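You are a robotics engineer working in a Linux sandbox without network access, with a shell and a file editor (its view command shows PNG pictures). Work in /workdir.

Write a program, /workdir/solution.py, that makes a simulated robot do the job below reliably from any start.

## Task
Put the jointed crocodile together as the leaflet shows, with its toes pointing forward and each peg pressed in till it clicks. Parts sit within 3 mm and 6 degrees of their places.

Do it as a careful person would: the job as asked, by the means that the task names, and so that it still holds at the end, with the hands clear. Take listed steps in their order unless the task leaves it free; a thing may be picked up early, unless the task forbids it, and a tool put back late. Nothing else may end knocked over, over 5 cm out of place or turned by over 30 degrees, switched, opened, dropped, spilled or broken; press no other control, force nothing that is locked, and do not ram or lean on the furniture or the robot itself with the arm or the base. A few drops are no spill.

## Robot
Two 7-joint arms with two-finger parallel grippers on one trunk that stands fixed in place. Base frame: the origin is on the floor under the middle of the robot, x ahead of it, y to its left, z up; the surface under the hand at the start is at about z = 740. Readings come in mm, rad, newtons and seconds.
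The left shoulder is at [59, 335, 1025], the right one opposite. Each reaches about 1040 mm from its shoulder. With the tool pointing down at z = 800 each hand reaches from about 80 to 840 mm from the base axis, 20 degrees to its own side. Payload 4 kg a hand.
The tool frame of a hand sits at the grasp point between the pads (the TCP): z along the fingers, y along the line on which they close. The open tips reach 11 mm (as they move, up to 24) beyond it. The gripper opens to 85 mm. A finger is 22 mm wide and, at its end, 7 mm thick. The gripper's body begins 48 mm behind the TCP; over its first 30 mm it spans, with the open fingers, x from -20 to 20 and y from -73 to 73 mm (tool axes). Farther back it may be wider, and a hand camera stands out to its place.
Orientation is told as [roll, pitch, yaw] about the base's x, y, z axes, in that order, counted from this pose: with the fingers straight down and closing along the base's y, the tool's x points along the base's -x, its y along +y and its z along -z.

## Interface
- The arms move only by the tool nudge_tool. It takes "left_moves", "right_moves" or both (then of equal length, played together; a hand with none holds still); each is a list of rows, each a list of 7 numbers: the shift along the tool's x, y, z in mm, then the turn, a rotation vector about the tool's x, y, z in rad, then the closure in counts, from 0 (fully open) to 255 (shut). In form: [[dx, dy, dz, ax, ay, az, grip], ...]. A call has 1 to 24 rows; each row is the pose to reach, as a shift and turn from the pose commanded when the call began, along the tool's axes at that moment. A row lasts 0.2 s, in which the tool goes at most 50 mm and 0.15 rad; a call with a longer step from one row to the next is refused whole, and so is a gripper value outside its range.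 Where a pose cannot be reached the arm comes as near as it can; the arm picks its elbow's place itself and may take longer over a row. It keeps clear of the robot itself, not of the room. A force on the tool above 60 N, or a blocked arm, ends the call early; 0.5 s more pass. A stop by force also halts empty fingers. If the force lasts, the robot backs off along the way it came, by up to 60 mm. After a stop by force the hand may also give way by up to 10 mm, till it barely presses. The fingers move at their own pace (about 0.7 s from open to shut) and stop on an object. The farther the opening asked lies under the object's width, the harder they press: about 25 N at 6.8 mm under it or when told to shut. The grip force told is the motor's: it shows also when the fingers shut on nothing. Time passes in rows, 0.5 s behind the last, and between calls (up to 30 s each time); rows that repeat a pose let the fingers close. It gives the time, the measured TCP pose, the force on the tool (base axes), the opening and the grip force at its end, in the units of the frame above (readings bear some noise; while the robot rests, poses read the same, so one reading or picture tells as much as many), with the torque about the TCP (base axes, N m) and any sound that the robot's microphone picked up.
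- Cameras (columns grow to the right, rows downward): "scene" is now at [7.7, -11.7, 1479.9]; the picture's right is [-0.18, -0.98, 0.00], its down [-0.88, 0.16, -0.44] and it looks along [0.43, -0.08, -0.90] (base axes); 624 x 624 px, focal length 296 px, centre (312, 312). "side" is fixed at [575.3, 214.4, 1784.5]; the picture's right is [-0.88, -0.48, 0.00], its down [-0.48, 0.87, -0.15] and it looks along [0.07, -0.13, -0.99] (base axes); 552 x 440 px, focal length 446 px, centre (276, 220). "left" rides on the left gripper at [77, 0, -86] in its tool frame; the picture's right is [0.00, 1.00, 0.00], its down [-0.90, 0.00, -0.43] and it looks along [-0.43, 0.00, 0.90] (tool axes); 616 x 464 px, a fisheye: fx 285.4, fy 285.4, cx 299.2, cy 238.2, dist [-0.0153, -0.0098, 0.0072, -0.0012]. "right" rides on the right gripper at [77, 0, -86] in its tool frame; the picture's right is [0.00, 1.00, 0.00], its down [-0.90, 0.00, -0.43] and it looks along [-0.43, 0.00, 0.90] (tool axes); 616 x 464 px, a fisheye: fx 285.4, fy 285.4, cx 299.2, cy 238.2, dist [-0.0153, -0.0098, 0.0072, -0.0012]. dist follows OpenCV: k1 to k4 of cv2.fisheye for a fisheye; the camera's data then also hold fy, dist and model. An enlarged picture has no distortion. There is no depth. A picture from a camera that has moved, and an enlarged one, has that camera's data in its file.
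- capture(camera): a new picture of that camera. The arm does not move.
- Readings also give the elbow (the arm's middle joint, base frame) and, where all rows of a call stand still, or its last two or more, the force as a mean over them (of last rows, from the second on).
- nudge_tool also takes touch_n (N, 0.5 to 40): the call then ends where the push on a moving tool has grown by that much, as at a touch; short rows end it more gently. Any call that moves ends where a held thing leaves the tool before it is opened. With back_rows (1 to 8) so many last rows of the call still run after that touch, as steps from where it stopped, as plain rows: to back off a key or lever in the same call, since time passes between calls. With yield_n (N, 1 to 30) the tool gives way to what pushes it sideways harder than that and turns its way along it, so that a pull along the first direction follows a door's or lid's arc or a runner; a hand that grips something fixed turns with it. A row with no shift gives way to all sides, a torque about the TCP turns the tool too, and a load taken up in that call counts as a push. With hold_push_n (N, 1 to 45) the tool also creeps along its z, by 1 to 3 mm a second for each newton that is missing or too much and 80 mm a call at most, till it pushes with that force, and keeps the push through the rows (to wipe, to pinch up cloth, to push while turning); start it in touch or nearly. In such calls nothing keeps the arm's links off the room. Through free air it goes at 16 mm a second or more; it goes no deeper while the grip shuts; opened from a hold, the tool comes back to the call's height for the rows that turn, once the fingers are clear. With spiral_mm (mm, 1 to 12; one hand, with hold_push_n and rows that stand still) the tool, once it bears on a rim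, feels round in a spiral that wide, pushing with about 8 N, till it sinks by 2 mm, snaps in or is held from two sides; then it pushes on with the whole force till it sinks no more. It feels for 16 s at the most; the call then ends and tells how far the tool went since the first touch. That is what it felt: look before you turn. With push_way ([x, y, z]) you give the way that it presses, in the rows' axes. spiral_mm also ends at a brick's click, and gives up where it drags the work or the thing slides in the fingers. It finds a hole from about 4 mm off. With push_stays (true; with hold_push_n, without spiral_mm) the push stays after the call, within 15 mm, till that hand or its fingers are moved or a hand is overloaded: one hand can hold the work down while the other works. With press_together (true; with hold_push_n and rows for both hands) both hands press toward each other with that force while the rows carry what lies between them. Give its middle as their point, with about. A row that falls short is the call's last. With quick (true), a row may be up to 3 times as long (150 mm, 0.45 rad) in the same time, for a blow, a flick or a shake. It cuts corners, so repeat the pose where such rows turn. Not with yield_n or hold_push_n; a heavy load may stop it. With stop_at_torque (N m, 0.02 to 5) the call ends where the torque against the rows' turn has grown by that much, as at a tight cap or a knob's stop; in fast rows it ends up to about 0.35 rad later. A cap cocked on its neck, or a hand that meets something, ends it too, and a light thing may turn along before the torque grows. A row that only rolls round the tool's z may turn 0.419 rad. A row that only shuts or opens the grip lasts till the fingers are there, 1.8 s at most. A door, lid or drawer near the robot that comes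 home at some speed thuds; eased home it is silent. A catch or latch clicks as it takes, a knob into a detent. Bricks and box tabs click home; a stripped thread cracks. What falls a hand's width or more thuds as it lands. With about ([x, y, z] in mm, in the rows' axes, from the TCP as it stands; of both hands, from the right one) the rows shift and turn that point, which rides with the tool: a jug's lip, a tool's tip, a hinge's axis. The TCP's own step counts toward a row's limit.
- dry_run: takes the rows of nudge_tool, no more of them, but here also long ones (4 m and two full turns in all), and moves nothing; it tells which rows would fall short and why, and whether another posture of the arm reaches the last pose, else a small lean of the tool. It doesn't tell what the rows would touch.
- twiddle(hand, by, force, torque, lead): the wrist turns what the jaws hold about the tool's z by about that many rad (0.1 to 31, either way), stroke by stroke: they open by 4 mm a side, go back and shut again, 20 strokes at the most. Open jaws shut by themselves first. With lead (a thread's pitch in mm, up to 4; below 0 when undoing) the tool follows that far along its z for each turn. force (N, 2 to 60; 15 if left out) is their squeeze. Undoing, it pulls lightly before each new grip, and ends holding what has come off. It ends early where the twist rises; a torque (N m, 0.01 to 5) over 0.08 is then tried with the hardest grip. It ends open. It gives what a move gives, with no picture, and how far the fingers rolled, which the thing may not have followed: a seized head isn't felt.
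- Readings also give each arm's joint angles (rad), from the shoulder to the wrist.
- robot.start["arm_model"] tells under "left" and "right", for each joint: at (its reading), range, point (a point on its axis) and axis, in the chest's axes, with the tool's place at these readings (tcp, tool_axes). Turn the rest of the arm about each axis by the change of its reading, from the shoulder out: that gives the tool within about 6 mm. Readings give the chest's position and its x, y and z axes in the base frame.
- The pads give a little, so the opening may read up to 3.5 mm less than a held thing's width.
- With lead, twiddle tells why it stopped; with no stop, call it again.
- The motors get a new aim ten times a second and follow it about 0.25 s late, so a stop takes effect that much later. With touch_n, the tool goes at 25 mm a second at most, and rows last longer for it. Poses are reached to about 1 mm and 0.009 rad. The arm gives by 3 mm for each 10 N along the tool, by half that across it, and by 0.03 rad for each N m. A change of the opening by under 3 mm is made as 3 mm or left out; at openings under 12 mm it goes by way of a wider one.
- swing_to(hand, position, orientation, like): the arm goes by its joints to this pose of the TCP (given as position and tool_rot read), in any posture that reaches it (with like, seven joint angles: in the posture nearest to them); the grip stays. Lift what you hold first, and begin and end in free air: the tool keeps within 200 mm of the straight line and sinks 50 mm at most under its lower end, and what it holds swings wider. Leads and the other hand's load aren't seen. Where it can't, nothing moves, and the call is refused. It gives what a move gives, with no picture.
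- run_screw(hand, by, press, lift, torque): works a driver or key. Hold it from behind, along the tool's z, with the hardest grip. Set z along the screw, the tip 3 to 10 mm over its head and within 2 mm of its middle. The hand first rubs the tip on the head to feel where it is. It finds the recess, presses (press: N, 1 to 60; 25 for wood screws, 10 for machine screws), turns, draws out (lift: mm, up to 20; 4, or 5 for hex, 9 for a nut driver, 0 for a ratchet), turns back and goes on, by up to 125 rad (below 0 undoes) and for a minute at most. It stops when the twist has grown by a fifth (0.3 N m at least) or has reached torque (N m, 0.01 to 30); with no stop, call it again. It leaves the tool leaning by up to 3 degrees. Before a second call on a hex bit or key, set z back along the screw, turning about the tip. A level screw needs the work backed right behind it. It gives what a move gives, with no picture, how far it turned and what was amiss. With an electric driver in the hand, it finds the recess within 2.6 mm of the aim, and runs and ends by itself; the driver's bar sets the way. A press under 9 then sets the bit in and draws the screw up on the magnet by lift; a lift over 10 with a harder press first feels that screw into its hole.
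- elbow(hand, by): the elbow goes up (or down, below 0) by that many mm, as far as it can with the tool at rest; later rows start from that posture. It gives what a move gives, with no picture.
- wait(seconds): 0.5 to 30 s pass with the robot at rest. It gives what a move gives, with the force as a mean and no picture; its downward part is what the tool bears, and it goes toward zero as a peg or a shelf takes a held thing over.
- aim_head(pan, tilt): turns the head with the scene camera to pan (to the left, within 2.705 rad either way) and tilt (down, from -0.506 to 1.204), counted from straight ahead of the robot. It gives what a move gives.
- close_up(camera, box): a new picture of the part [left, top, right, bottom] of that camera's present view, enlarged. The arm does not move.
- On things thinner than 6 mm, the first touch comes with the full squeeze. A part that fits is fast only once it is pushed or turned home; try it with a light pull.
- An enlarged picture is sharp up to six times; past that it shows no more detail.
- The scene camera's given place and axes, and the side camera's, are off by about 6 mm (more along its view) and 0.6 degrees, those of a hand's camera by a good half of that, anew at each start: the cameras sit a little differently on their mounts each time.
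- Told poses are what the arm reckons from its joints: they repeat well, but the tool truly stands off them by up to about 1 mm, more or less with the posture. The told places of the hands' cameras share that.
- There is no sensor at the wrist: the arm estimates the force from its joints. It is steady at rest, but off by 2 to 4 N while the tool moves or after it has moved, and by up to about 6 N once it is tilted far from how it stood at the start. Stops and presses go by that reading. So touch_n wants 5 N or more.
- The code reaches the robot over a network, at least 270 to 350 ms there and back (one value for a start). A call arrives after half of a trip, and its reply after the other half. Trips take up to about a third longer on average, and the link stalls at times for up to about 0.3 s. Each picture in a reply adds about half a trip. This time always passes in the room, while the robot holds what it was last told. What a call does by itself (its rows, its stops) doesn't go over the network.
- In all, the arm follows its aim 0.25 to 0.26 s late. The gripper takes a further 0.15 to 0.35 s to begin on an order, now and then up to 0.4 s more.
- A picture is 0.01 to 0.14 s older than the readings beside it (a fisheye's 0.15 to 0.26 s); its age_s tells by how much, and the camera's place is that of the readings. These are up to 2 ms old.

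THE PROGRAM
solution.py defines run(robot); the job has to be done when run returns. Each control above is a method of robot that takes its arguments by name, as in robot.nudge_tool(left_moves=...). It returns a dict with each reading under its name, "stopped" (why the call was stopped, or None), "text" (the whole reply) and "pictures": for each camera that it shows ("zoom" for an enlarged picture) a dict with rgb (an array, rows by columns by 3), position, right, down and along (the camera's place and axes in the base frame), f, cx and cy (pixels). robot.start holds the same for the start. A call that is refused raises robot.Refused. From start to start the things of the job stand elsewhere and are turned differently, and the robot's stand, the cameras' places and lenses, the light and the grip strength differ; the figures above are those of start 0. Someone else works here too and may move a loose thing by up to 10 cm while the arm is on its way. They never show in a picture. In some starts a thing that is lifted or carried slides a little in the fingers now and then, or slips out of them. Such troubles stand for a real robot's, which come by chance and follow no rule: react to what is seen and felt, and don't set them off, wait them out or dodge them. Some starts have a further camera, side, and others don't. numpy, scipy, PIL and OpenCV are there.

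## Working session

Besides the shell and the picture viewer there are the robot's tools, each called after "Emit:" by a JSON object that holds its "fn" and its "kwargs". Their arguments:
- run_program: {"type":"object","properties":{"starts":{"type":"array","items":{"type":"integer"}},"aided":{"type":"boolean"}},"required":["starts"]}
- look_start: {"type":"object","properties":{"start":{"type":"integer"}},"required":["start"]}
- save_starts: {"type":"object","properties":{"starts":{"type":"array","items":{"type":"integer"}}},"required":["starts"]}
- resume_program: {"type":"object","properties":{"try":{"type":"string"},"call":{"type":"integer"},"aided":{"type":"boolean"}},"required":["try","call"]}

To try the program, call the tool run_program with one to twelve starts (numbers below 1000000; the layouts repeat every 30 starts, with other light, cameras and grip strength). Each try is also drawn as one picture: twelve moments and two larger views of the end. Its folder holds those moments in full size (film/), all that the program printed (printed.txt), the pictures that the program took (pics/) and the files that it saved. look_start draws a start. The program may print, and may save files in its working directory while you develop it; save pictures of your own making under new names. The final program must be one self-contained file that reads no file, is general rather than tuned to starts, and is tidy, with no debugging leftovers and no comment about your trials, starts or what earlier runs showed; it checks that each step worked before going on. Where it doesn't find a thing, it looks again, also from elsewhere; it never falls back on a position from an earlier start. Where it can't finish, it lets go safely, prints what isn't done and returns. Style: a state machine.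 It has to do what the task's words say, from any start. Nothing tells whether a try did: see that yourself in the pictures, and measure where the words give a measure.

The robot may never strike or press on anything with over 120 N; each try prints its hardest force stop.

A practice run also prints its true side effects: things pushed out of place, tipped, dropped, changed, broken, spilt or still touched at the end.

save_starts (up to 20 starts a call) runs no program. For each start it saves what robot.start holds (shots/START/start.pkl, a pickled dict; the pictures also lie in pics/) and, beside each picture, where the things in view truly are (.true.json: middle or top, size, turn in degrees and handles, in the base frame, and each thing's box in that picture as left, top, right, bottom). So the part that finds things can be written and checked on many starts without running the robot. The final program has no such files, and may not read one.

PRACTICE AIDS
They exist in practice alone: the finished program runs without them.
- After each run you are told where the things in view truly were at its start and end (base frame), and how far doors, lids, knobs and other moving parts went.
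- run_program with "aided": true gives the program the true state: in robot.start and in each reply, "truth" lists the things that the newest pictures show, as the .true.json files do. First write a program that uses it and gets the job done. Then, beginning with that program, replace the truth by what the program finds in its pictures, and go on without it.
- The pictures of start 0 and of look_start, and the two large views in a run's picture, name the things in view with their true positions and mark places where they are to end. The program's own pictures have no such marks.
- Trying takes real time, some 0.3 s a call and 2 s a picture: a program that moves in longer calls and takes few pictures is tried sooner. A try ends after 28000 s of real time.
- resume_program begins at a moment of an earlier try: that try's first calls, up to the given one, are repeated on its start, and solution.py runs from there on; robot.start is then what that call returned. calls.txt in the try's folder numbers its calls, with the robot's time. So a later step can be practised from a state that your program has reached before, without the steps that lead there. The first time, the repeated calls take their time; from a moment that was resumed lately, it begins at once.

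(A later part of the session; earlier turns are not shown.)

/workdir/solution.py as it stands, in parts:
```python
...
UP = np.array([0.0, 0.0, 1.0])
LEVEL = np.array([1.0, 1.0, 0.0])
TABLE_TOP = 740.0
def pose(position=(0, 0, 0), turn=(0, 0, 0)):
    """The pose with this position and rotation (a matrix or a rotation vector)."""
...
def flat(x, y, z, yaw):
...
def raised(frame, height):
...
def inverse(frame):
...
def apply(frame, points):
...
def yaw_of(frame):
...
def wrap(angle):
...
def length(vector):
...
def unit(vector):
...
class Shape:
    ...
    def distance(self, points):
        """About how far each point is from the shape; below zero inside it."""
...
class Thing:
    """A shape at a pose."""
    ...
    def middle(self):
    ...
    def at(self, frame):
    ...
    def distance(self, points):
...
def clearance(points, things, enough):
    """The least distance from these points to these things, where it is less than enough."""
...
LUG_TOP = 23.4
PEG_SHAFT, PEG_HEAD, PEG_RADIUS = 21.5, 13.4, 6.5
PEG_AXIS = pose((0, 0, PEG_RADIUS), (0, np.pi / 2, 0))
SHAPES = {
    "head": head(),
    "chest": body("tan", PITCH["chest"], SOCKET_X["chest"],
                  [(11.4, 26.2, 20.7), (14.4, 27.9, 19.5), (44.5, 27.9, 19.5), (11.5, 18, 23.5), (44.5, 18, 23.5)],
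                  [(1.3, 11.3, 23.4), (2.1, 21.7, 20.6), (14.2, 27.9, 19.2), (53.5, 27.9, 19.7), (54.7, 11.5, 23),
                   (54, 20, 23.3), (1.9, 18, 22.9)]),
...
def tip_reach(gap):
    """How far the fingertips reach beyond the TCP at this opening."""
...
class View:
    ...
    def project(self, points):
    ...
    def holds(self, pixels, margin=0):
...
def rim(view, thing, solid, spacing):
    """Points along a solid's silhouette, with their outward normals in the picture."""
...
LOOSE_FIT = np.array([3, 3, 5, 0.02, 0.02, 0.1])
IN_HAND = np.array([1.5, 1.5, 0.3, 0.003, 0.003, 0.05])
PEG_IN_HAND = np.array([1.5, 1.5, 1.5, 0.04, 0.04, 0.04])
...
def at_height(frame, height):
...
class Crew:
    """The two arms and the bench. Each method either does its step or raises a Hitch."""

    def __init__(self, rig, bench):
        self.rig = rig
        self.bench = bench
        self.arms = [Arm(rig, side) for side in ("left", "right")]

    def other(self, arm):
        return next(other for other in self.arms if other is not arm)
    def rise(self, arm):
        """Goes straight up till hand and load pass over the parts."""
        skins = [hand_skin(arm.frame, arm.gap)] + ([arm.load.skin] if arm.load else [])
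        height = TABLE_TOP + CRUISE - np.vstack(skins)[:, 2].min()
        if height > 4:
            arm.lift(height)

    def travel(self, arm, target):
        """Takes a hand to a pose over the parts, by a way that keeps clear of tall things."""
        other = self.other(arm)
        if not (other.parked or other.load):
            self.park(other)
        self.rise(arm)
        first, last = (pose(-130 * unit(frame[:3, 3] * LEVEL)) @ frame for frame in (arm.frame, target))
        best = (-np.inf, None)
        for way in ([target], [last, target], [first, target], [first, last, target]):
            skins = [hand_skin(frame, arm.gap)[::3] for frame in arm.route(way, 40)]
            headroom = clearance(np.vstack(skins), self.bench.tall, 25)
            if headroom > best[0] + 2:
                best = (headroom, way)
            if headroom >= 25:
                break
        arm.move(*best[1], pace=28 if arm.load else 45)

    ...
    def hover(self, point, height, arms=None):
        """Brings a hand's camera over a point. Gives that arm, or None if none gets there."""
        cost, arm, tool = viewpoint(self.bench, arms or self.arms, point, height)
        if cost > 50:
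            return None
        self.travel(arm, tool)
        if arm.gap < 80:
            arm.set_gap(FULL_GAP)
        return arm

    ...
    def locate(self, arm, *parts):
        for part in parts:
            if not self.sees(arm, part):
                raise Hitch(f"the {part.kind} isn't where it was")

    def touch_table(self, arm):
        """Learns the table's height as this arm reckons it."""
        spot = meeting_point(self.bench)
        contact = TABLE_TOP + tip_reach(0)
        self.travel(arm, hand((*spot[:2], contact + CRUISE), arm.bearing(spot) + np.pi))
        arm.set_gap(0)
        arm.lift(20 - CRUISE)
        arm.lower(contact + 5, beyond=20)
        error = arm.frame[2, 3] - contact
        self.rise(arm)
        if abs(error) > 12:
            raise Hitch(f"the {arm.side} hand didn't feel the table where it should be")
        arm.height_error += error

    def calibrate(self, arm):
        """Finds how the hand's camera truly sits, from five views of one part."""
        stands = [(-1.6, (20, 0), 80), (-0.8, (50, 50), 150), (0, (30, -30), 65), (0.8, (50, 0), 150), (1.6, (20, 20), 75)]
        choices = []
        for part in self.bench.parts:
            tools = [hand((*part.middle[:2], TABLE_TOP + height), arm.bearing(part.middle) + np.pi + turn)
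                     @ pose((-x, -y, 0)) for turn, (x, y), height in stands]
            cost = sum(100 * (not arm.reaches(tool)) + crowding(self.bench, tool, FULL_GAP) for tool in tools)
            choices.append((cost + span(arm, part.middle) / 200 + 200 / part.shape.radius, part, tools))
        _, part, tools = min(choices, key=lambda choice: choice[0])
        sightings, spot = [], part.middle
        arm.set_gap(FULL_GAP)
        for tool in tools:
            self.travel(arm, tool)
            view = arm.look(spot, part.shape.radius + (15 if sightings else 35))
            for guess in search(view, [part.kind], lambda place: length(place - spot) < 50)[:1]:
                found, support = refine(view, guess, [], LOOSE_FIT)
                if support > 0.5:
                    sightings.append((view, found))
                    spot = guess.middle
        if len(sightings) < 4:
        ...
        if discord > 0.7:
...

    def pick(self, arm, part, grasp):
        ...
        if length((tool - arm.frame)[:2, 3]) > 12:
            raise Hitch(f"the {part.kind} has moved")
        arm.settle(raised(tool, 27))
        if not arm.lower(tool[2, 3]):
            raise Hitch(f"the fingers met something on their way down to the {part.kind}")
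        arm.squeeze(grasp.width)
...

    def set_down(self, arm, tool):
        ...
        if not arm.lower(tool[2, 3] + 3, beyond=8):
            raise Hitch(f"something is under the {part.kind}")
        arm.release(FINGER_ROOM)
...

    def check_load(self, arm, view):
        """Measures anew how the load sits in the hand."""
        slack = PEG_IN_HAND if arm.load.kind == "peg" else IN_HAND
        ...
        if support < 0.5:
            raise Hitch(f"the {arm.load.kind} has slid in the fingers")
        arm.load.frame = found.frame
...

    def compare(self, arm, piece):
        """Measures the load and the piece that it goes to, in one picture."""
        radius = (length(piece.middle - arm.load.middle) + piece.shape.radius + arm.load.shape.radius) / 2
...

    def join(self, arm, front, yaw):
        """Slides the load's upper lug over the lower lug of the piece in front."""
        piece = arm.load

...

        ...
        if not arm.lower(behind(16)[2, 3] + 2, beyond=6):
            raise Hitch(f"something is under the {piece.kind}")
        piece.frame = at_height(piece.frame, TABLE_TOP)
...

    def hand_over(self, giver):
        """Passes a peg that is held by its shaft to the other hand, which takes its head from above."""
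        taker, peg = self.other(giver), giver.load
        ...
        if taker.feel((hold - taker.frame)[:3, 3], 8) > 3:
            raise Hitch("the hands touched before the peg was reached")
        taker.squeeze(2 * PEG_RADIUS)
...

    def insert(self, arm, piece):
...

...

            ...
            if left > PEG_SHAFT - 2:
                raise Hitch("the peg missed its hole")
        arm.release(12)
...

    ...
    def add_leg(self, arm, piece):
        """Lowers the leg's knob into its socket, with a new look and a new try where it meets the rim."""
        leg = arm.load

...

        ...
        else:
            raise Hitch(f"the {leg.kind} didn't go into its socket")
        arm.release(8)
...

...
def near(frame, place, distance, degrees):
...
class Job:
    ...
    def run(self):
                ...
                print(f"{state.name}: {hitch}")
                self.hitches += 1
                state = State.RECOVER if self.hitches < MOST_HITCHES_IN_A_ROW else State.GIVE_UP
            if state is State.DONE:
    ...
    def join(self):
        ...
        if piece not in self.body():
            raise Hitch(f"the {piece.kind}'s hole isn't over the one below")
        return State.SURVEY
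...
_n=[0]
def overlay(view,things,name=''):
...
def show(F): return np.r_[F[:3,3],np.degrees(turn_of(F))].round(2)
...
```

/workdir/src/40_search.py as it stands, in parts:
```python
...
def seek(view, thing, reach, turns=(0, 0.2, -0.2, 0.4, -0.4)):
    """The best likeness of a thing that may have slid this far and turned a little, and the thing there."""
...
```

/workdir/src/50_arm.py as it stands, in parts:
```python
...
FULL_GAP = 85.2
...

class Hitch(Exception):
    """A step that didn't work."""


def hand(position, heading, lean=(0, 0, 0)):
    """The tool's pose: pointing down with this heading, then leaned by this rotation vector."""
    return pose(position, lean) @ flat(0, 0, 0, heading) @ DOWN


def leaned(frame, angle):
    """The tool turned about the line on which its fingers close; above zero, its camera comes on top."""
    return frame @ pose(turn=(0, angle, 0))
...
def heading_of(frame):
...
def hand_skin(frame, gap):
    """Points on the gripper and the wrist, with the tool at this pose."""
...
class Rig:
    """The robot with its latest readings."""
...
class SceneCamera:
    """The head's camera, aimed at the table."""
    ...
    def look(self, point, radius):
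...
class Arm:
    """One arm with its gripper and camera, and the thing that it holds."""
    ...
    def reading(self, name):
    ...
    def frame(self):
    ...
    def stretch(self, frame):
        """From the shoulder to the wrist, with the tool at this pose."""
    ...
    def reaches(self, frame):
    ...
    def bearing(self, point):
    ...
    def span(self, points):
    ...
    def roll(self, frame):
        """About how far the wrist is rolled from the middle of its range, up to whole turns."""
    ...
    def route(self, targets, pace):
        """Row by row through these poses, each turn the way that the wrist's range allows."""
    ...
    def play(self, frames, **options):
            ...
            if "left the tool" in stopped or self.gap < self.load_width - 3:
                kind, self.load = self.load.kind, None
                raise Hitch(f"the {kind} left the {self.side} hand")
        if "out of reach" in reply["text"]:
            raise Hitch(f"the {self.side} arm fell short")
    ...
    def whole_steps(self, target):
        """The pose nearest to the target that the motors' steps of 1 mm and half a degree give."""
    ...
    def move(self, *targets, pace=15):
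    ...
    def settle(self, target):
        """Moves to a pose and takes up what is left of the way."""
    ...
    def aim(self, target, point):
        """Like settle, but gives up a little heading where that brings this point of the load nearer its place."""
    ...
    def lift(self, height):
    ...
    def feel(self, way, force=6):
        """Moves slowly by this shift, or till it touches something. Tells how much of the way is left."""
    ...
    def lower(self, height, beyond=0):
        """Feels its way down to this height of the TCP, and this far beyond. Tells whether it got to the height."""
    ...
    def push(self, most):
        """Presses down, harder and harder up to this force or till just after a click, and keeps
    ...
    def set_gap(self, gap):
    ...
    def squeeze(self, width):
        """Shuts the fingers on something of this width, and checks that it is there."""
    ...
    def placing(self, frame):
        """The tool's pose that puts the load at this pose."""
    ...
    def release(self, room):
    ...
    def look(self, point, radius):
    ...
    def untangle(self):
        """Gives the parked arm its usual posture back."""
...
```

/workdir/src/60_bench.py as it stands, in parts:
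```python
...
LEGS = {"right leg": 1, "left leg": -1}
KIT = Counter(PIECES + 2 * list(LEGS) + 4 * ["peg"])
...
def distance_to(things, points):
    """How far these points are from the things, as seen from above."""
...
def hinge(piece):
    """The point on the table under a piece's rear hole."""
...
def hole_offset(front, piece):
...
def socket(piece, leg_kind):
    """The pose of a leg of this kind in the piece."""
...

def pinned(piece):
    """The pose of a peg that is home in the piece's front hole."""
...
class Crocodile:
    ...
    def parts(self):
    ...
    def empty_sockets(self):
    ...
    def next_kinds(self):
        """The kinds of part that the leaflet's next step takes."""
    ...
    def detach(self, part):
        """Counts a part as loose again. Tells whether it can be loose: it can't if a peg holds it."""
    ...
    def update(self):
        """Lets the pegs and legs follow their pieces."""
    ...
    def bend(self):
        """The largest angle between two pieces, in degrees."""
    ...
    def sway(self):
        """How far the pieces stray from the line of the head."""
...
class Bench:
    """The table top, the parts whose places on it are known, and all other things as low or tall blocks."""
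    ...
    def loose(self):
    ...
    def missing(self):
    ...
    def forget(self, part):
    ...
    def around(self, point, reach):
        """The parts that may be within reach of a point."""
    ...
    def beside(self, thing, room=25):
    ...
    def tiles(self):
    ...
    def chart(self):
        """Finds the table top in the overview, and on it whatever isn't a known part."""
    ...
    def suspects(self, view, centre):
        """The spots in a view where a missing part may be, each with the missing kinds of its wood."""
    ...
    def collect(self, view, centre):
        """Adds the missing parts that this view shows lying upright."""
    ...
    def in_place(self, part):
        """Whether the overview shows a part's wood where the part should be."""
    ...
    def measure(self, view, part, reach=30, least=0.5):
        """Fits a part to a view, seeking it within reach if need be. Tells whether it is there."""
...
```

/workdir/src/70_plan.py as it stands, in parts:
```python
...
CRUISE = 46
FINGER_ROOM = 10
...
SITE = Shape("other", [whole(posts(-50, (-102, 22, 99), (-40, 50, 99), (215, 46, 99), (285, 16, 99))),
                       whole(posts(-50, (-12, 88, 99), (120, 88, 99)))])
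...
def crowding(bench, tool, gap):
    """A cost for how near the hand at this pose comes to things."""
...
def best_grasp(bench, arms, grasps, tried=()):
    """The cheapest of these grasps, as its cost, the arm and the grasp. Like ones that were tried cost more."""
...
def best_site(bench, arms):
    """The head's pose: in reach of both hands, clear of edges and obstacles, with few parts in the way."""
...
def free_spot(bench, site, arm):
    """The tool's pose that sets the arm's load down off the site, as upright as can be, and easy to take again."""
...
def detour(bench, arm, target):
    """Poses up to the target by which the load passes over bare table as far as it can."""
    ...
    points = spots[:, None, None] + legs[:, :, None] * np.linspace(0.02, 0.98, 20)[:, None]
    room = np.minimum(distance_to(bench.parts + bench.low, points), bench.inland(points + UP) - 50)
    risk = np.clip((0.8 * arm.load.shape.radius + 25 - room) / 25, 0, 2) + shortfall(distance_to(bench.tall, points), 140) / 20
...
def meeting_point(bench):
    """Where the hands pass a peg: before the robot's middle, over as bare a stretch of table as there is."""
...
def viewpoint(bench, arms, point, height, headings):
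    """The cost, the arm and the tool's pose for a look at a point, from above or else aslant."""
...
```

```bash
cd /workdir && sed -i 's/bench.inland(points + UP) - 50/bench.inland(points + TABLE_TOP * UP) - 50/' src/70_plan.py && cat > src/80_crew.py <<'EOF'
# ---------------------------------------------------------------------------
# What the two arms do on the bench
# ---------------------------------------------------------------------------

PEG_TIP = (-PEG_SHAFT, 0, PEG_RADIUS)
KNOB = (0, 0, 11)


class Crew:
    """The two arms and the bench. Each method either does its step or raises a Hitch."""

    def __init__(self, rig, bench):
        self.rig = rig
        self.bench = bench
        self.arms = [Arm(rig, side) for side in ("left", "right")]

    def other(self, arm):
        return next(other for other in self.arms if other is not arm)

    # Getting about

    def rise(self, arm):
        """Goes straight up till hand and load pass over the parts."""
        skins = [hand_skin(arm.frame, arm.gap)] + ([arm.load.skin] if arm.load else [])
        height = TABLE_TOP + CRUISE - np.vstack(skins)[:, 2].min()
        if height > 4:
            arm.lift(height)

    def travel(self, arm, target):
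        """Takes a hand to a pose over the parts, by a way that keeps clear of tall things."""
        def headroom(way):
            skins = [hand_skin(frame, arm.gap)[::3] for frame in arm.route(way, 40)]
            return clearance(np.vstack(skins), self.bench.tall, 25) // 3

        if not (self.other(arm).parked or self.other(arm).load):
            self.park(self.other(arm))
        self.rise(arm)
        first, last = (pose(-130 * unit(frame[:3, 3] * LEVEL)) @ frame for frame in (arm.frame, target))
        ways = [detour(self.bench, arm, target)] if arm.load else []
        ways += [[target], [last, target], [first, target], [first, last, target]]
        arm.move(*max(ways, key=headroom), pace=28 if arm.load else 45)

    def park(self, *arms):
        """Takes hands up and aside, out of the scene camera's view of the table."""
        for arm in sorted(arms, key=lambda arm: arm.parked):
            if not arm.parked:
                self.rise(arm)
                back = pose(-min(130, length(arm.frame[:2, 3]) / 5) * unit(arm.frame[:3, 3] * LEVEL)) @ arm.frame
                arm.move(at_height(back, max(back[2, 3], 870)), arm.rest, pace=45)
                arm.untangle()

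    def hover(self, point, height, arms=None, headings=None):
        """Brings a hand's camera over a point. Gives that arm, or None if none gets there."""
        cost, arm, tool = viewpoint(self.bench, arms or self.arms, point, height, headings)
        if cost > 50:
            return None
        self.travel(arm, tool)
        if arm.gap < 80:
            arm.set_gap(FULL_GAP)
        return arm

    # Looking

    def sees(self, arm, part, least=0.5):
        """Measures a part with a hand's camera. Tells whether it is there, and forgets it if it isn't."""
        seen = any(self.bench.measure(arm.look(part.middle, part.shape.radius + margin), part, least=least)
                   for margin in (15, 50))
        if not seen:
            self.bench.forget(part)
        return seen

    def locate(self, arm, *parts):
        for part in parts:
            if not self.sees(arm, part):
                raise Hitch(f"the {part.kind} isn't where it was")

    def identify(self, spot, kinds):
        """Looks at a spot from three sides, and adds the part of these kinds that lies there, if any."""
        arm = self.hover(spot, 100)
        if not arm:
            return
        heading, radius = heading_of(arm.frame), SHAPES[kinds[0]].radius + 35
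        views = [arm.look(spot, radius)]
        for turn in (1.5, -1.5, 3):
            if len(views) < 3 and self.hover(spot, 100, [arm], [heading + turn]):
                views.append(arm.look(spot, radius))
        if len(views) > 1:
            score, part = study(views, kinds, self.bench.around(spot, radius + 25), spot)
            if score > 0.58:
                self.bench.parts.append(part)

    def check_load(self, arm, view):
        """Measures anew how the load sits in the hand."""
        slack = PEG_IN_HAND if arm.load.kind == "peg" else IN_HAND
        support, found = refine([view], arm.load, self.bench.beside(arm.load, 60), slack)
        if support < 0.5:
            raise Hitch(f"the {arm.load.kind} has slid in the fingers")
        arm.load.frame = found.frame
        arm.hold(arm.load)

    def compare(self, arm, piece):
        """Measures the load and the piece that it goes to, in one picture."""
        radius = (length(piece.middle - arm.load.middle) + piece.shape.radius + arm.load.shape.radius) / 2
        view = arm.look((piece.middle + arm.load.middle) / 2, radius)
        self.check_load(arm, view)
        view.blockers.append(arm.load)
        if not self.bench.measure(view, piece):
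            self.locate(arm, piece)

    # Calibrating

    def touch_table(self, arm):
        """Learns the table's height as this arm reckons it."""
        spot = meeting_point(self.bench)
        contact = TABLE_TOP + tip_reach(0)
        self.travel(arm, hand((*spot[:2], contact + CRUISE), arm.bearing(spot) + np.pi))
        arm.set_gap(0)
        arm.lower(contact + 5, beyond=20)
        error = arm.frame[2, 3] - contact
        self.rise(arm)
        if abs(error) > 8:
            raise Hitch(f"the {arm.side} hand didn't feel the table where it should be")
        arm.height_error += error

    def calibrate(self, arm):
        """Finds how the hand's camera truly sits, from five views of one part."""
        stands = [(-1.6, (20, 0), 80), (-0.8, (50, 50), 150), (0, (30, -30), 65), (0.8, (50, 0), 150), (1.6, (20, 20), 75)]
        choices = []
        for part in self.bench.parts:
            tools = [hand((*part.middle[:2], TABLE_TOP + height), arm.bearing(part.middle) + np.pi + turn)
                     @ pose((-x, -y, 0)) for turn, (x, y), height in stands]
            cost = sum(100 * (not arm.reaches(tool)) + crowding(self.bench, tool, FULL_GAP) for tool in tools)
            choices.append((cost + arm.span(part.middle) / 200 + 200 / part.shape.radius, part, tools))
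        _, part, tools = min(choices, key=score_of)
        sightings, guess = [], part
        arm.set_gap(FULL_GAP)
        for tool in tools:
            self.travel(arm, tool)
            view = arm.look(guess.middle, part.shape.radius + (15 if sightings else 35))
            _, sought = seek(view, guess, 35)
            support, found = refine([view], sought, [], LOOSE_FIT, (6, 3, 1.5, 0.8))
            if support > 0.6:
                sightings.append((view, found))
                guess = sought
        fix, discord = hand_eye(sightings, guess) if len(sightings) > 3 else (None, np.inf)
        if discord > 0.7:
            self.bench.forget(part)
            raise Hitch(f"the {arm.side} camera's views of the {part.kind} don't agree")
        arm.mount = arm.mount @ fix
        arm.calibrated = True

    # Handling

    def pick(self, arm, grasp):
        """Takes a part up, and notes how it sits in the hand."""
        part = grasp.part
        self.travel(arm, raised(grasp.tool, CRUISE))
        arm.set_gap(grasp.opening)
        self.locate(arm, part)
        if length((grasp.tool - arm.frame)[:2, 3]) > 12:
            raise Hitch(f"the {part.kind} has moved")
        arm.settle(raised(grasp.tool, 27))
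        try:
            if not arm.lower(grasp.tool[2, 3]):
                raise Hitch(f"the fingers met something on their way down to the {part.kind}")
            arm.squeeze(grasp.width)
            self.bench.measure(arm.look(part.middle, part.shape.radius + 15), part, reach=8)
        finally:
            self.bench.forget(part)
        arm.hold(part)
        self.rise(arm)

    def let_go(self, arm, room=FINGER_ROOM):
        self.bench.parts.append(arm.load)
        arm.release(room)
        self.rise(arm)

    def set_down(self, arm, tool):
        """Puts the load on the table, with the tool at this pose. Tells whether it is then seen there."""
        part = arm.load
        self.travel(arm, raised(tool, CRUISE))
        arm.settle(raised(tool, 27))
        if not arm.lower(tool[2, 3] + 11, beyond=17):
            raise Hitch(f"something is under the {part.kind}")
        self.let_go(arm)
        return self.sees(arm, part, 0.6)

    def clear(self, site):
        """Sets down what the hands still hold, and parks them."""
        for arm in sorted(self.arms, key=lambda arm: arm.load is not None):
            if part := arm.load:
                self.rise(arm)
                self.set_down(arm, free_spot(self.bench, site, arm))
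                if part in self.bench.parts:
                    self.bench.forget(part)
            elif not arm.parked:
                arm.release(FINGER_ROOM)
            self.park(arm)

    # Building

    def join(self, arm, front, yaw):
        """Slides the load's upper lug over the lower lug of the piece in front."""
        piece = arm.load

        def behind(distance):
            return arm.placing(flat(*hinge(front), yaw) @ pose((distance, 0, 0)))

        self.travel(arm, raised(behind(16), CRUISE))
        self.compare(arm, front)
        arm.settle(raised(behind(16), 27))
        if not arm.lower(behind(16)[2, 3] + 2, beyond=8):
            raise Hitch(f"something is under the {piece.kind}")
        piece.frame = at_height(piece.frame, TABLE_TOP)
        arm.hold(piece)
        arm.lift(1)
        self.compare(arm, front)
        arm.settle(at_height(behind(15), arm.frame[2, 3]))
        for _ in range(3):
            arm.feel((behind(0) - arm.frame)[:3, 3] * LEVEL)
            self.compare(arm, front)
            if hole_offset(front, piece) < 0.8:
                break
        arm.lift(-1)
        self.let_go(arm)
        self.locate(arm, front, piece)
        if hole_offset(front, piece) > 1.6:
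            raise Hitch(f"the {piece.kind}'s hole isn't over the one below")

    def hand_over(self, giver):
        """Passes a peg that is held by its shaft to the other hand, which takes its head from above."""
        taker, peg = self.other(giver), giver.load
        slant = hand((0, 0, 0), giver.sign * np.pi / 2, (-giver.sign * np.pi / 4, 0, 0))
        offer = pose(meeting_point(self.bench) - (slant @ giver.grip @ PEG_AXIS)[:3, 3]) @ slant
        self.travel(giver, hand(offer[:3, 3] + 15 * UP, heading_of(offer)))
        giver.move(offer)
        self.check_load(giver, giver.look(peg.middle, 35))
        axis = peg.frame @ PEG_AXIS
        inward = -axis[:3, 2]
        ahead = unit(np.array([1, 0, 0]) - inward * inward[0])
        hold = pose(apply(axis, (0, 0, 2 + tip_reach(13))), np.column_stack([ahead, np.cross(inward, ahead), inward]))
        taker.set_gap(27)
        self.travel(taker, hold @ pose((0, 0, -100)))
        taker.settle(hold @ pose((0, 0, -30)))
        try:
            if taker.feel((hold - taker.frame)[:3, 3], 8) > 3:
                raise Hitch("the hands touched before the peg was reached")
            taker.squeeze(2 * PEG_RADIUS)
        except Hitch:
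            self.withdraw(taker)
            raise
        taker.hold(peg)
        self.withdraw(giver)
        taker.move(hand(taker.frame[:3, 3] + 25 * UP, heading_of(taker.frame)))
        return taker

    def withdraw(self, arm):
        """Opens a hand and backs it away from the other one."""
        arm.release(14)
        arm.move(arm.frame @ pose((0, 0, -30)), raised(arm.frame @ pose((0, 0, -110)), -20))
        self.park(arm)

    def insert(self, arm, front, piece):
        """Stands the peg in the piece's front hole, with a new look and a new try where it meets the rim."""
        def over(height, heading):
            tool = hand((0, 0, 0), heading)
            tool = pose(turn=np.cross((tool @ arm.grip)[:3, 0], UP)) @ tool
            return pose(piece.frame[:3, 3] + UP * (LUG_TOP + height) - apply(tool @ arm.grip, PEG_TIP)) @ tool

        heading = min(yaw_of(piece.frame) + np.array([-0.5, 0.5]) * np.pi,
                      key=lambda way: crowding(self.bench, over(25, way), 13) + abs(arm.roll(over(25, way))) / 3)
        for offset in (0, 1.5, -1.5):
            self.travel(arm, over(25, heading) @ pose((-30, 0, 0)))
            self.compare(arm, piece)
            self.locate(arm, front)
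            if hole_offset(front, piece) > 2.5:
                self.bench.crocodile.detach(piece)
                raise Hitch(f"the {piece.kind}'s hole is no longer over the one below")
            arm.settle(over(4, heading))
            self.locate(arm, piece)
            arm.settle(over(4, heading) @ pose((offset, 0, 0)))
            if any(arm.feel(UP * (over(-17, heading) - arm.frame)[2, 3], force) < 9 for force in (10, 14)):
                return self.let_go(arm, 12)
        raise Hitch("the peg missed its hole")

    def press(self, arm, peg, piece):
        """Presses a peg that stands in the piece with shut fingers. Tells whether it is then home."""
        home = TABLE_TOP + LUG_TOP + PEG_HEAD + tip_reach(0)
        arm.set_gap(0)
        arm.settle(hand((*piece.frame[:2, 3], home + 20), heading_of(arm.frame)))
        arm.feel(-UP * 28)
        if arm.frame[2, 3] < home - 5:
            self.bench.forget(peg)
            raise Hitch(f"no peg stands in the {piece.kind}")
        return arm.push(47) < home + 1.5 or self.rig.clicked

    def add_leg(self, arm, piece):
        """Lowers the leg's knob into its socket, with a new look and a new try where it meets the rim."""
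        leg = arm.load

        def over(height, offset=0):
            return arm.placing(socket(piece, leg.kind) @ pose((offset, 0, height)))

        self.travel(arm, over(CRUISE))
        self.compare(arm, piece)
        for offset in (0, 0, 0.5, -0.5):
            arm.settle(over(22))
            self.compare(arm, piece)
            arm.aim(over(22, offset), KNOB)
            if arm.feel(-UP * 27) < 8:
                self.let_go(arm, 8)
                return self.locate(arm, piece, leg)
            arm.lift(TABLE_TOP + 22 - leg.frame[2, 3])
        raise Hitch(f"the {leg.kind} didn't go into its socket")

    def centre(self, arm, line, handle, width):
        """Shuts the fingers across this line on a handle of the crocodile, which brings it onto the line."""
        x, y, z = apply(inverse(line), handle)
        heading = min((0, np.pi), key=lambda way: abs(wrap(yaw_of(line) + way - heading_of(arm.frame))))
        tool = line @ hand((x, y - np.clip(y, -20, 20), z + tip_reach(width)), heading)
        self.travel(arm, at_height(tool, TABLE_TOP + CRUISE + tip_reach(width)))
        arm.set_gap(width + 2 * min(abs(y), 20) + 14)
        choices = [arm.whole_steps(tool @ pose((slide, 0, 0))) for slide in (0, 1, -1, 2, -2, 3, -3)]
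        tool = min(choices, key=lambda choice: round(abs((inverse(tool) @ choice)[1, 3]) / 0.2))
        arm.settle(at_height(tool, arm.frame[2, 3]))
        if not arm.lower(tool[2, 3]):
            raise Hitch("the fingers met something on their way down to the crocodile")
        arm.squeeze(width)
        arm.release(12)


EOF
cat > src/90_job.py <<'EOF'
# ---------------------------------------------------------------------------
# The job as a state machine
# ---------------------------------------------------------------------------

State = Enum("State", "SURVEY CALIBRATE PLAN EXAMINE MOVE_ASIDE PICK PLACE_HEAD JOIN PIN PRESS ADD_LEG INSPECT "
                      "STRAIGHTEN RECOVER FINISH GIVE_UP END")
MOST_HITCHES = 10
MOST_STEPS = 150


class Job:
    """Each state is a method of its name that gives the next state. A Hitch leads to RECOVER,
    and too many hitches or steps without progress lead to GIVE_UP."""

    def __init__(self, robot):
        self.rig = Rig(robot)
        self.bench = Bench()
        self.crocodile = self.bench.crocodile
        self.crew = Crew(self.rig, self.bench)
        self.camera = self.site = self.arm = None
        self.calibrated = self.inspected = False
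        self.wanted, self.tried = [], []
        self.progress = self.hitches = self.steps = self.straightenings = 0

    def run(self):
        state = State.SURVEY
        while state is not State.END:
            if self.hitches >= MOST_HITCHES or self.steps >= MOST_STEPS:
                state = State.GIVE_UP
            self.steps += 1
            try:
                state = getattr(self, state.name.lower())()
            except Hitch as hitch:
                print(f"{state.name}: {hitch}")
                self.hitches += 1
                state = State.RECOVER

    def survey(self):
        """Checks in an overview that the parts are still in their places, and charts what else is there."""
        bench, crocodile = self.bench, self.crocodile
        self.crew.park(*self.crew.arms)
        self.camera = self.camera or SceneCamera(self.rig)
        bench.overview = self.camera.look((600, 0, TABLE_TOP), 560)
        for part in crocodile.pieces[:1] + bench.loose():
            if not bench.in_place(part):
                bench.forget(part)
                if part in crocodile.pieces:
                    before = part.frame
                    bench.measure(self.camera.look(part.middle, 185), part, reach=120)
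                    for piece in crocodile.pieces[1:]:
                        piece.frame = part.frame @ inverse(before) @ piece.frame
        crocodile.update()
        bench.chart()
        return State.PLAN if self.calibrated else State.CALIBRATE

    def calibrate(self):
        """Finds the parts, sets the hands' cameras right on them, and then the scene camera by the hands'."""
        bench = self.bench
        for spot in bench.tiles():
            if bench.missing():
                bench.collect(self.camera.look(spot, 185), spot)
        bench.chart()
        if len(bench.parts) < 4:
            raise Hitch("too few parts are seen")
        for arm in self.crew.arms:
            if not arm.calibrated:
                self.crew.touch_table(arm)
                self.crew.calibrate(arm)
        believed, measured = [], []
        for part in sorted(bench.parts, key=lambda part: part.middle[1]):
            before = part.middle
            if part.kind != "peg" and (arm := self.crew.hover(before, 110)) and self.crew.sees(arm, part, 0.6):
                believed.append(before)
                measured.append(part)
        if len(measured) < 3:
            raise Hitch("the hands' cameras saw too few parts")
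        old, self.camera.frame = self.camera.frame, true_camera(self.camera.frame, believed, [part.middle for part in measured])
        for part in bench.parts:
            if part not in measured:
                eye, point = self.camera.frame[:3, 3], apply(self.camera.frame @ inverse(old), part.middle)
                spot = eye + (point - eye) * (part.middle[2] - eye[2]) / (point[2] - eye[2])
                part.frame = pose(spot - part.middle) @ part.frame
        self.calibrated = True
        return State.SURVEY

    def plan(self):
        """Chooses the next step, in the leaflet's order."""
        bench, crocodile = self.bench, self.crocodile
        if len(crocodile.parts) + crocodile.pegs_home > self.progress:
            self.progress = len(crocodile.parts) + crocodile.pegs_home
            self.hitches, self.steps, self.tried = 0, 0, []
        if bench.missing():
            return State.EXAMINE
        if crocodile.pegs:
            self.site = crocodile.axis()
        elif self.site is None:
            self.site = best_site(bench, self.crew.arms)
        if len(crocodile.pegs) > crocodile.pegs_home:
            return State.PRESS
        site = Thing("site", self.site, SITE)
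        self.wanted = [part for part in bench.loose() if part.kind in crocodile.next_kinds()]
        in_the_way = [part for part in bench.loose() if site.distance(part.skin).min() < 0]
        if len(in_the_way) == 1 and in_the_way[0] in self.wanted:
            self.wanted = in_the_way
        elif in_the_way:
            self.wanted = in_the_way
            return State.MOVE_ASIDE
        elif crocodile.pegs_home == KIT["peg"] and len(crocodile.legs) in (0, 4) and not self.inspected:
            return State.INSPECT
        return State.PICK if self.wanted else State.FINISH

    def examine(self):
        """Looks for the missing parts with the head and with the hands: where the last one was lost, then all over."""
        bench, crew, examined = self.bench, self.crew, []
        if "peg" in bench.missing() and self.crocodile.awaits_peg and self.peg_in_hole():
            return State.PLAN
        for spots, from_hand in product(([bench.last_lost * LEVEL + TABLE_TOP * UP], bench.tiles()), (False, True)):
            for centre in spots:
                if not from_hand:
                    crew.park(*crew.arms)
                    view = self.camera.look(centre, 185)
                elif arm := crew.hover(centre, 170):
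                    view = arm.look(centre, 170)
                else:
                    continue
                for spot, kinds in bench.suspects(view, centre):
                    kinds = [kind for kind in kinds if kind in bench.missing()]
                    if kinds and distance_to(bench.tall, spot) > 0 and all(length(spot - old) > 20 for old in examined):
                        examined.append(spot)
                        crew.identify(spot, kinds)
                    if not bench.missing():
                        bench.chart()
                        return State.PLAN
        raise Hitch(f"the {' and the '.join(bench.missing())} can't be found")

    def peg_in_hole(self):
        """Looks whether a lost peg stands in the hole that awaits one, and counts it in if so."""
        piece = self.crocodile.pieces[-1]
        peg = Thing("peg", raised(pinned(piece), 8))
        arm = length(self.bench.last_lost - peg.middle) < 60 and self.crew.hover(peg.middle, 90)
        if not arm or not self.crew.sees(arm, piece):
            return False
        peg.frame = raised(pinned(piece), 8)
        if refine([arm.look(peg.middle, 35)], peg, self.bench.beside(peg), LOOSE_FIT)[0] < 0.6:
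            return False
        self.bench.parts.append(peg)
        self.crocodile.pegs.append(peg)
        return True

    def take(self, grasps_of, most):
        """Picks up the wanted part that is easiest to take, unless that costs more than this."""
        grasps = [grasp for part in self.wanted for grasp in grasps_of(part)]
        cost, arm, grasp = best_grasp(self.bench, self.crew.arms, grasps, self.tried)
        if cost > most:
            return None
        self.tried.append(grasp.tool)
        self.arm = arm
        self.crew.pick(arm, grasp)
        return arm.load

    def move_aside(self):
        """Brings a part that is in the way, far off, hemmed in or not upright to a free spot."""
        upright = [part for part in self.wanted if part.upright]
        part = self.take(other_grasps, 70)
        if not part:
            self.bench.forget(self.wanted[0])
            raise Hitch(f"the {self.wanted[0].kind} can't be reached")
        if self.crew.set_down(self.arm, free_spot(self.bench, self.site, self.arm)) and part not in upright:
            self.bench.forget(part)
        return State.SURVEY

    def pick(self):
        part = self.take(placing_grasps, 7)
        if not part:
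            return State.MOVE_ASIDE
        if part.kind in LEGS:
            return State.ADD_LEG
        return {"head": State.PLACE_HEAD, "peg": State.PIN}.get(part.kind, State.JOIN)

    def place_head(self):
        head = self.arm.load
        if not (self.crew.set_down(self.arm, self.arm.placing(self.site)) and near(head.frame, self.site, 8, 3)):
            raise Hitch("the head isn't at its place")
        self.crocodile.pieces.append(head)
        return State.SURVEY

    def join(self):
        piece = self.arm.load
        self.crew.join(self.arm, self.crocodile.pieces[-1], yaw_of(self.site))
        self.crocodile.pieces.append(piece)
        return State.SURVEY

    def pin(self):
        peg = self.arm.load
        self.arm = self.crew.hand_over(self.arm)
        self.crew.insert(self.arm, *self.crocodile.pieces[-2:])
        self.crocodile.pegs.append(peg)
        return State.PLAN

    def press(self):
        peg, piece = self.crocodile.pegs[-1], self.crocodile.pieces[-1]
        arm = self.crew.hover(piece.frame[:3, 3], 95)
        if not arm:
            raise Hitch(f"the peg in the {piece.kind} can't be reached")
        self.crew.locate(arm, piece)
        if not self.crew.press(arm, peg, piece):
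            raise Hitch(f"the peg in the {piece.kind} didn't click")
        self.crocodile.pegs_home += 1
        self.rig.clicked = False
        return State.SURVEY

    def add_leg(self):
        leg = self.arm.load
        piece = next(piece for piece, kind in self.crocodile.empty_sockets() if kind == leg.kind)
        self.inspected = False
        self.crew.add_leg(self.arm, piece)
        if not seated(leg, piece):
            raise Hitch(f"the {leg.kind} doesn't sit right in its socket")
        self.crocodile.legs[piece, leg.kind] = leg
        return State.SURVEY

    def inspect(self):
        """Measures the whole crocodile from one place."""
        crocodile, handles = self.crocodile, np.array([handle for handle, _ in self.crocodile.handles()])
        arms = sorted(self.crew.arms, key=lambda arm: arm.span(handles).max())
        self.arm = self.crew.hover(handles.mean(0), 130, arms[:1], [yaw_of(self.site) + turn for turn in (1.57, -1.57)])
        if not self.arm:
            raise Hitch("the crocodile can't be reached")
        self.crew.locate(self.arm, *crocodile.pieces)
        crocodile.update()
        for (piece, _), leg in crocodile.legs.items():
            if self.crew.sees(self.arm, leg) and not seated(leg, piece):
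                crocodile.detach(leg)
        if crocodile.bend() > 3 or crocodile.sway() > 1.5 and self.straightenings < 4:
            return State.STRAIGHTEN
        self.inspected, self.straightenings = True, 0
        return State.SURVEY

    def straighten(self):
        self.straightenings += 1
        line = self.crocodile.axis()
        for handle, width in self.crocodile.handles():
            self.crew.centre(self.arm, line, handle, width)
        return State.INSPECT

    def recover(self):
        """Frees the hands, and starts afresh from a survey."""
        if self.arm and not self.arm.parked and self.arm.lost:
            self.bench.last_lost, self.arm.lost = self.arm.lost.middle, None
        self.crew.clear(self.site)
        return State.SURVEY

    def finish(self):
        print("The crocodile is put together.")
        return State.END

    def give_up(self):
        for _ in range(3):
            with suppress(Hitch):
                self.crew.clear(self.site)
        left = KIT - Counter(part.kind for part in self.crocodile.parts)
        undone = [f"{count} x {kind} to fit" for kind, count in left.items()]
        undone += ["a peg to press home"] * (len(self.crocodile.pegs) > self.crocodile.pegs_home)
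        print("Not done:", ", ".join(undone + ["the crocodile to straighten and check"]))
        return State.END


def run(robot):
    Job(robot).run()
EOF
python3 - <<'EOF'
def sub(path,old,new):
    s=open(path).read(); assert s.count(old)==1,(path,old,s.count(old)); open(path,'w').write(s.replace(old,new))
sub('/workdir/src/60_bench.py','''def pinned(piece):''','''def seated(leg, piece):
    place = socket(piece, leg.kind)
    return length(leg.middle - leg.at(place).middle) < 2.5 and near(leg.frame, place, 2.5, 4.5)


def pinned(piece):''')
sub('/workdir/src/50_arm.py','''class Hitch(Exception):
    """A step that didn't work."""
''','''class Hitch(Exception):
    """A step that didn't work."""


class Slip(Hitch):
    """A part that has left the hand."""

    def __init__(self, part):
        super().__init__(f"the {part.kind} has slipped out of the fingers")
        self.part = part
''')
sub('/workdir/src/50_arm.py','''                kind, self.load = self.load.kind, None
                raise Hitch(f"the {kind} left the {self.side} hand")
''','''                part, self.load = self.load, None
                raise Slip(part)
''')
sub('/workdir/src/90_job.py','''        if self.arm and not self.arm.parked and self.arm.lost:
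            self.bench.last_lost, self.arm.lost = self.arm.lost.middle, None
''','')
sub('/workdir/src/90_job.py','''                self.hitches += 1
''','''                if isinstance(hitch, Slip):
                    self.bench.last_lost = hitch.part.middle
                self.hitches += 1
''')
EOF
cat > tools/log.py <<'EOF'
# ---- dev logging (not part of the final program)
import time as _time, traceback as _tb
_L=open('log.txt','w',buffering=1); _S={'n':0,'t0':_time.time(),'view':None,'job':None,'truth':{}}
def log(*a): print(f"[{_S['n']:4d} {float(_S['job'].rig.readings['t']) if _S['job'] else 0:6.0f}]",*a,file=_L)
def _wrap(cls,name,after=None,before=None):
    f=getattr(cls,name)
    def g(self,*a,**k):
        c=before(self,*a,**k) if before else None
        r=f(self,*a,**k)
        if after: after(self,r,c,*a,**k)
        return r
    setattr(cls,name,g)
def _do(self,r,c,control,**k):
    _S['n']+=1
    h=[l for l in r['text'].split('\n') if l.startswith('heard') or 'out of reach' in l]
    st=r.get('stopped')
    if h or (st and 'as much as was asked' not in st): log('   !',control,(st or '')[:90],[x[:120] for x in h])
    if control=='swing_to': log('   swing_to',k['hand'])
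    if 'truth' in r: _S['truth']=r['truth']
_wrap(Rig,'do',_do)
def _look(self,r,c,*a): _S['view']=r
_wrap(Arm,'look',_look); _wrap(SceneCamera,'look',_look)
def snap(name,v=None,more=()):
    v=v or _S['view']; j=_S['job']
    if v is not None:
        overlay(v,[p for p in j.bench.parts+list(more) if v.holds(v.project(p.middle),-150)],f"{_S['n']} {name}"); log('   picture',_n[0])
_refine=refine
def refine(views,thing,others,slack,reaches=(4,2,.8)):
    s,f=_refine(views,thing,others,slack,reaches); _S['support']=s; _S.setdefault('all',[]).append((round(float(s),2),f)); return s,f
def _m0(self,v,p,**k): _S['all']=[]; return p.frame
def _meas(self,r,c,view,part,**k):
    d=show(inverse(c)@part.frame); s=[x for x,_ in _S['all']]; log(f"   measure {part.kind} {r} s={s} d={d[[0,1,5]]}")
    if max(s)<.62: snap('measure '+part.kind,view)
_wrap(Bench,'measure',_meas,_m0)
_check_load=Crew.check_load
def _cl(self,arm,view):
    c=arm.load.frame
    try: _check_load(self,arm,view)
    finally:
        log(f"   load {arm.load.kind} s={_S['support']:.2f} d={show(inverse(c)@arm.load.frame)}")
        if _S['support']<.65: snap('load',view,[arm.load])
Crew.check_load=_cl
_wrap(Arm,'feel',lambda s,r,c,way,force=6: log(f"   feel {s.side} {np.round(way,1)} {force}N left {r:.1f}",*( ['load z',round(s.load.frame[2,3]-740,1)] if s.load else [])))
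def _sh(s,r,c,step): _S.setdefault('push',[]).append((s.frame[:3,3].copy(),s.reading('contact_force')))
_wrap(Arm,'shift',_sh)
def _p0(s,most): _S['push']=[]; return s.frame[:3,3],s.reading('contact_force'),s.rig.clicked
def _p1(s,r,c,most):
    home=TABLE_TOP+LUG_TOP+PEG_HEAD+tip_reach(0); P=_S['push'][:-1]
    log(f"   push pre={c[2]} from {c[0][2]-home:.1f} to {r-home:.1f} F={[int((f-c[1])[2]) for _,f in P]} stray={max(length((p-c[0])[:2]) for p,_ in P):.1f} clicked={s.rig.clicked}")
_wrap(Arm,'push',_p1,_p0)
_wrap(Arm,'squeeze',lambda s,r,c,w: log(f"   squeeze {w:.0f} -> {s.gap}"))
_wrap(Crew,'pick',None,lambda s,arm,g: log(f"  pick {arm.side} {g.part.kind} w {g.width:.0f} lean {np.degrees(np.arcsin(g.tool[2,0])):.0f} effort {g.effort:.1f} at {show(g.part.frame)} stretch {length(arm.stretch(g.tool)):.0f} crowd {crowding(s.bench,g.tool,g.opening):.1f}"))
_wrap(Crew,'set_down',None,lambda s,arm,tool: log(f"  set_down at {show(tool@arm.grip)} lean {np.degrees(np.arcsin(tool[2,0])):.0f}"))
_wrap(Crew,'centre',None,lambda s,arm,line,h,w: log(f"  centre off {apply(inverse(line),h)[1]:.1f}"))
_wrap(Crew,'touch_table',lambda s,r,c,arm: log('  table',arm.side,round(arm.height_error,2)))
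_wrap(Bench,'forget',lambda s,r,c,p: _S.get('state') not in('pick',) and log('  forget',p.kind,p.middle.round(),p not in s.parts))
_study=study
def study(views,kinds,others,spot):
    _S['all']=[]; t=_time.time(); s,p=_study(views,kinds,others,spot)
    log(f"  study {kinds} at {spot.round()} views {len(views)} -> {s:.2f}",p and (p.kind,show(p.frame),'upright' if p.upright else 'ODD'),[(x,int(np.degrees(f.tilt))) for x,f in _S['all']],f"{_time.time()-t:.0f}s")
    pickle.dump(([(v.image.astype(np.uint8),v.frame,v.focal,v.centre,[(b.frame,) for b in v.blockers]) for v in views],kinds,[(o.kind,o.frame) for o in others],spot),open(f"study{_S['n']:04d}.pkl",'wb'))
    if p is None or not p.upright or s<.7:
        for v in views[:2]: snap(f'study {s:.2f}',v,[p] if p else [])
    return s,p
_hand_eye=hand_eye
def hand_eye(s,t):
    f,d=_hand_eye(s,t); log('  hand_eye',t.kind,len(s),show(f),round(d,2)); return f,d
_true_camera=true_camera
def true_camera(c,b,t):
    f=_true_camera(c,b,t); r=length(np.cross(unit(apply(inverse(c),b)),apply(inverse(f),t))); log('  scene fix',show(inverse(c)@f),r.round(1)); return f
def report(job):
    c=job.crocodile; b=c.pieces; st=np.cumsum([0,0,56,56,50])
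    if len(b)>1: log('  body',[show(inverse(b[0].frame@pose((x,0,0)))@p.frame)[[0,1,5]].round(1).tolist() for x,p in zip(st[1:],b[1:])],'legs',[show(inverse(socket(*k))@l.frame)[[0,1,5]].round(1).tolist() for k,l in c.legs.items()],f'bend {c.bend():.1f} sway {c.sway():.1f}')
def _state(name):
    f=getattr(Job,name)
    def g(self):
        _S['job']=self; _S['state']=name
        if name!='plan': log(name.upper(),f"(real {_time.time()-_S['t0']:.0f})")
        try: r=f(self)
        except Hitch as h: log('HITCH',h); snap('hitch'); raise
        except Exception: log(_tb.format_exc()); raise
        if name in('inspect',): report(self)
        if name=='calibrate': log('  missing',dict(self.bench.missing()))
        if name=='survey':
            P=self.bench.parts; c=self.crocodile; ix=lambda l:[P.index(p) for p in l]
            pickle.dump(dict(parts=[(p.kind,p.frame) for p in P],site=self.site,pieces=ix(c.pieces),pegs=ix(c.pegs),legs=[(P.index(k[0]),P.index(l)) for k,l in c.legs.items()],home=c.pegs_home,cam=self.camera.frame,mounts=[a.mount for a in self.crew.arms],errors=[a.height_error for a in self.crew.arms],lost=self.bench.last_lost),open(f"state{_S['n']:04d}.pkl",'wb'))
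        return r
    setattr(Job,name,g)
for _s in State:
    if _s is not State.END: _state(_s.name.lower())
EOF
tools/build.sh && python3 -m pyflakes solution.py 2>/dev/null | head; cat tools/t10.py
```

```text
1983 solution.py
exec(open('/workdir/tools/t4.py').read().split("if __name__")[0])
class FakeRig:
    def __init__(s,n): s.readings=pickle.load(open(f'shots/{n}/start.pkl','rb'))
def px(p): p=np.asarray(p); return np.stack([(650-p[...,1])/2.5,(1200-p[...,0])/2.5],-1)
def topdown(view,img,z=740,step=2.5):
    xs=np.arange(1200,100,-step); ys=np.arange(650,-650,-step)
    P=np.dstack([*np.meshgrid(xs,ys,indexing='ij'),np.full((len(xs),len(ys)),z)])
    return cv2.remap(img,view.project(P).astype(np.float32),None,cv2.INTER_LINEAR)
def poly(im,t,c):
    for s in t.shape.solids: cv2.polylines(im,[cv2.convexHull(px(apply(t.frame,s)).astype(np.int32))],True,c,1)
ims=[]
for n in STARTS:
    S=survey_of(n); p=S[1]; v=View(p,camera_of(p)); im=topdown(v,(255*(p['rgb']/255)**.7).astype(np.uint8)[...,::-1].copy())
    t0=time.time(); B=Bench(); sh=surfaces(v); B.chart(v,sh)
    for q,c in zip(S[2:],[(x,y,740) for x in(370,620,870) for y in(-360,-120,120,360)]): B.collect(View(q,camera_of(q)),np.array(c),180)
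    t1=time.time(); B.chart(v,sh); t2=time.time()
    rig=FakeRig(n); arms=[Arm(rig,s) for s in('left','right')]
    site=best_site(B,arms); t3=time.time()
    lk=[Patch(v,sh,t.shape.wood,v.project(t.middle),t.middle,1.2*t.shape.radius+5).likeness(t) for t in B.parts]
    print(n,dict(B.missing()),np.round([t1-t0,t2-t1,t3-t2],1),len(B.low),len(B.tall),'like',np.sort(lk)[:5].round(2))
    poly(im,B.top,(0,255,0)); poly(im,Thing('s',site,SITE),(255,255,0))
    for t in B.low: poly(im,t,(0,255,255))
    for t in B.tall: poly(im,t,(0,0,255))
    for t in B.parts:
        c=best_grasp(B,arms,t,[Grasp(t.kind)],Counter())[0]
        cv2.putText(im,f'{c:.0f}',tuple(px(t.middle).astype(int)+(8,0)),0,.4,(255,255,255),1)
    cv2.circle(im,tuple(px(meeting_point(B)).astype(int)),4,(255,0,255),2)
    cv2.putText(im,str(n),(5,20),0,.7,(0,255,255),2); ims.append(im)
cv2.imwrite('view/a.png',sheet(ims,4,490))
```

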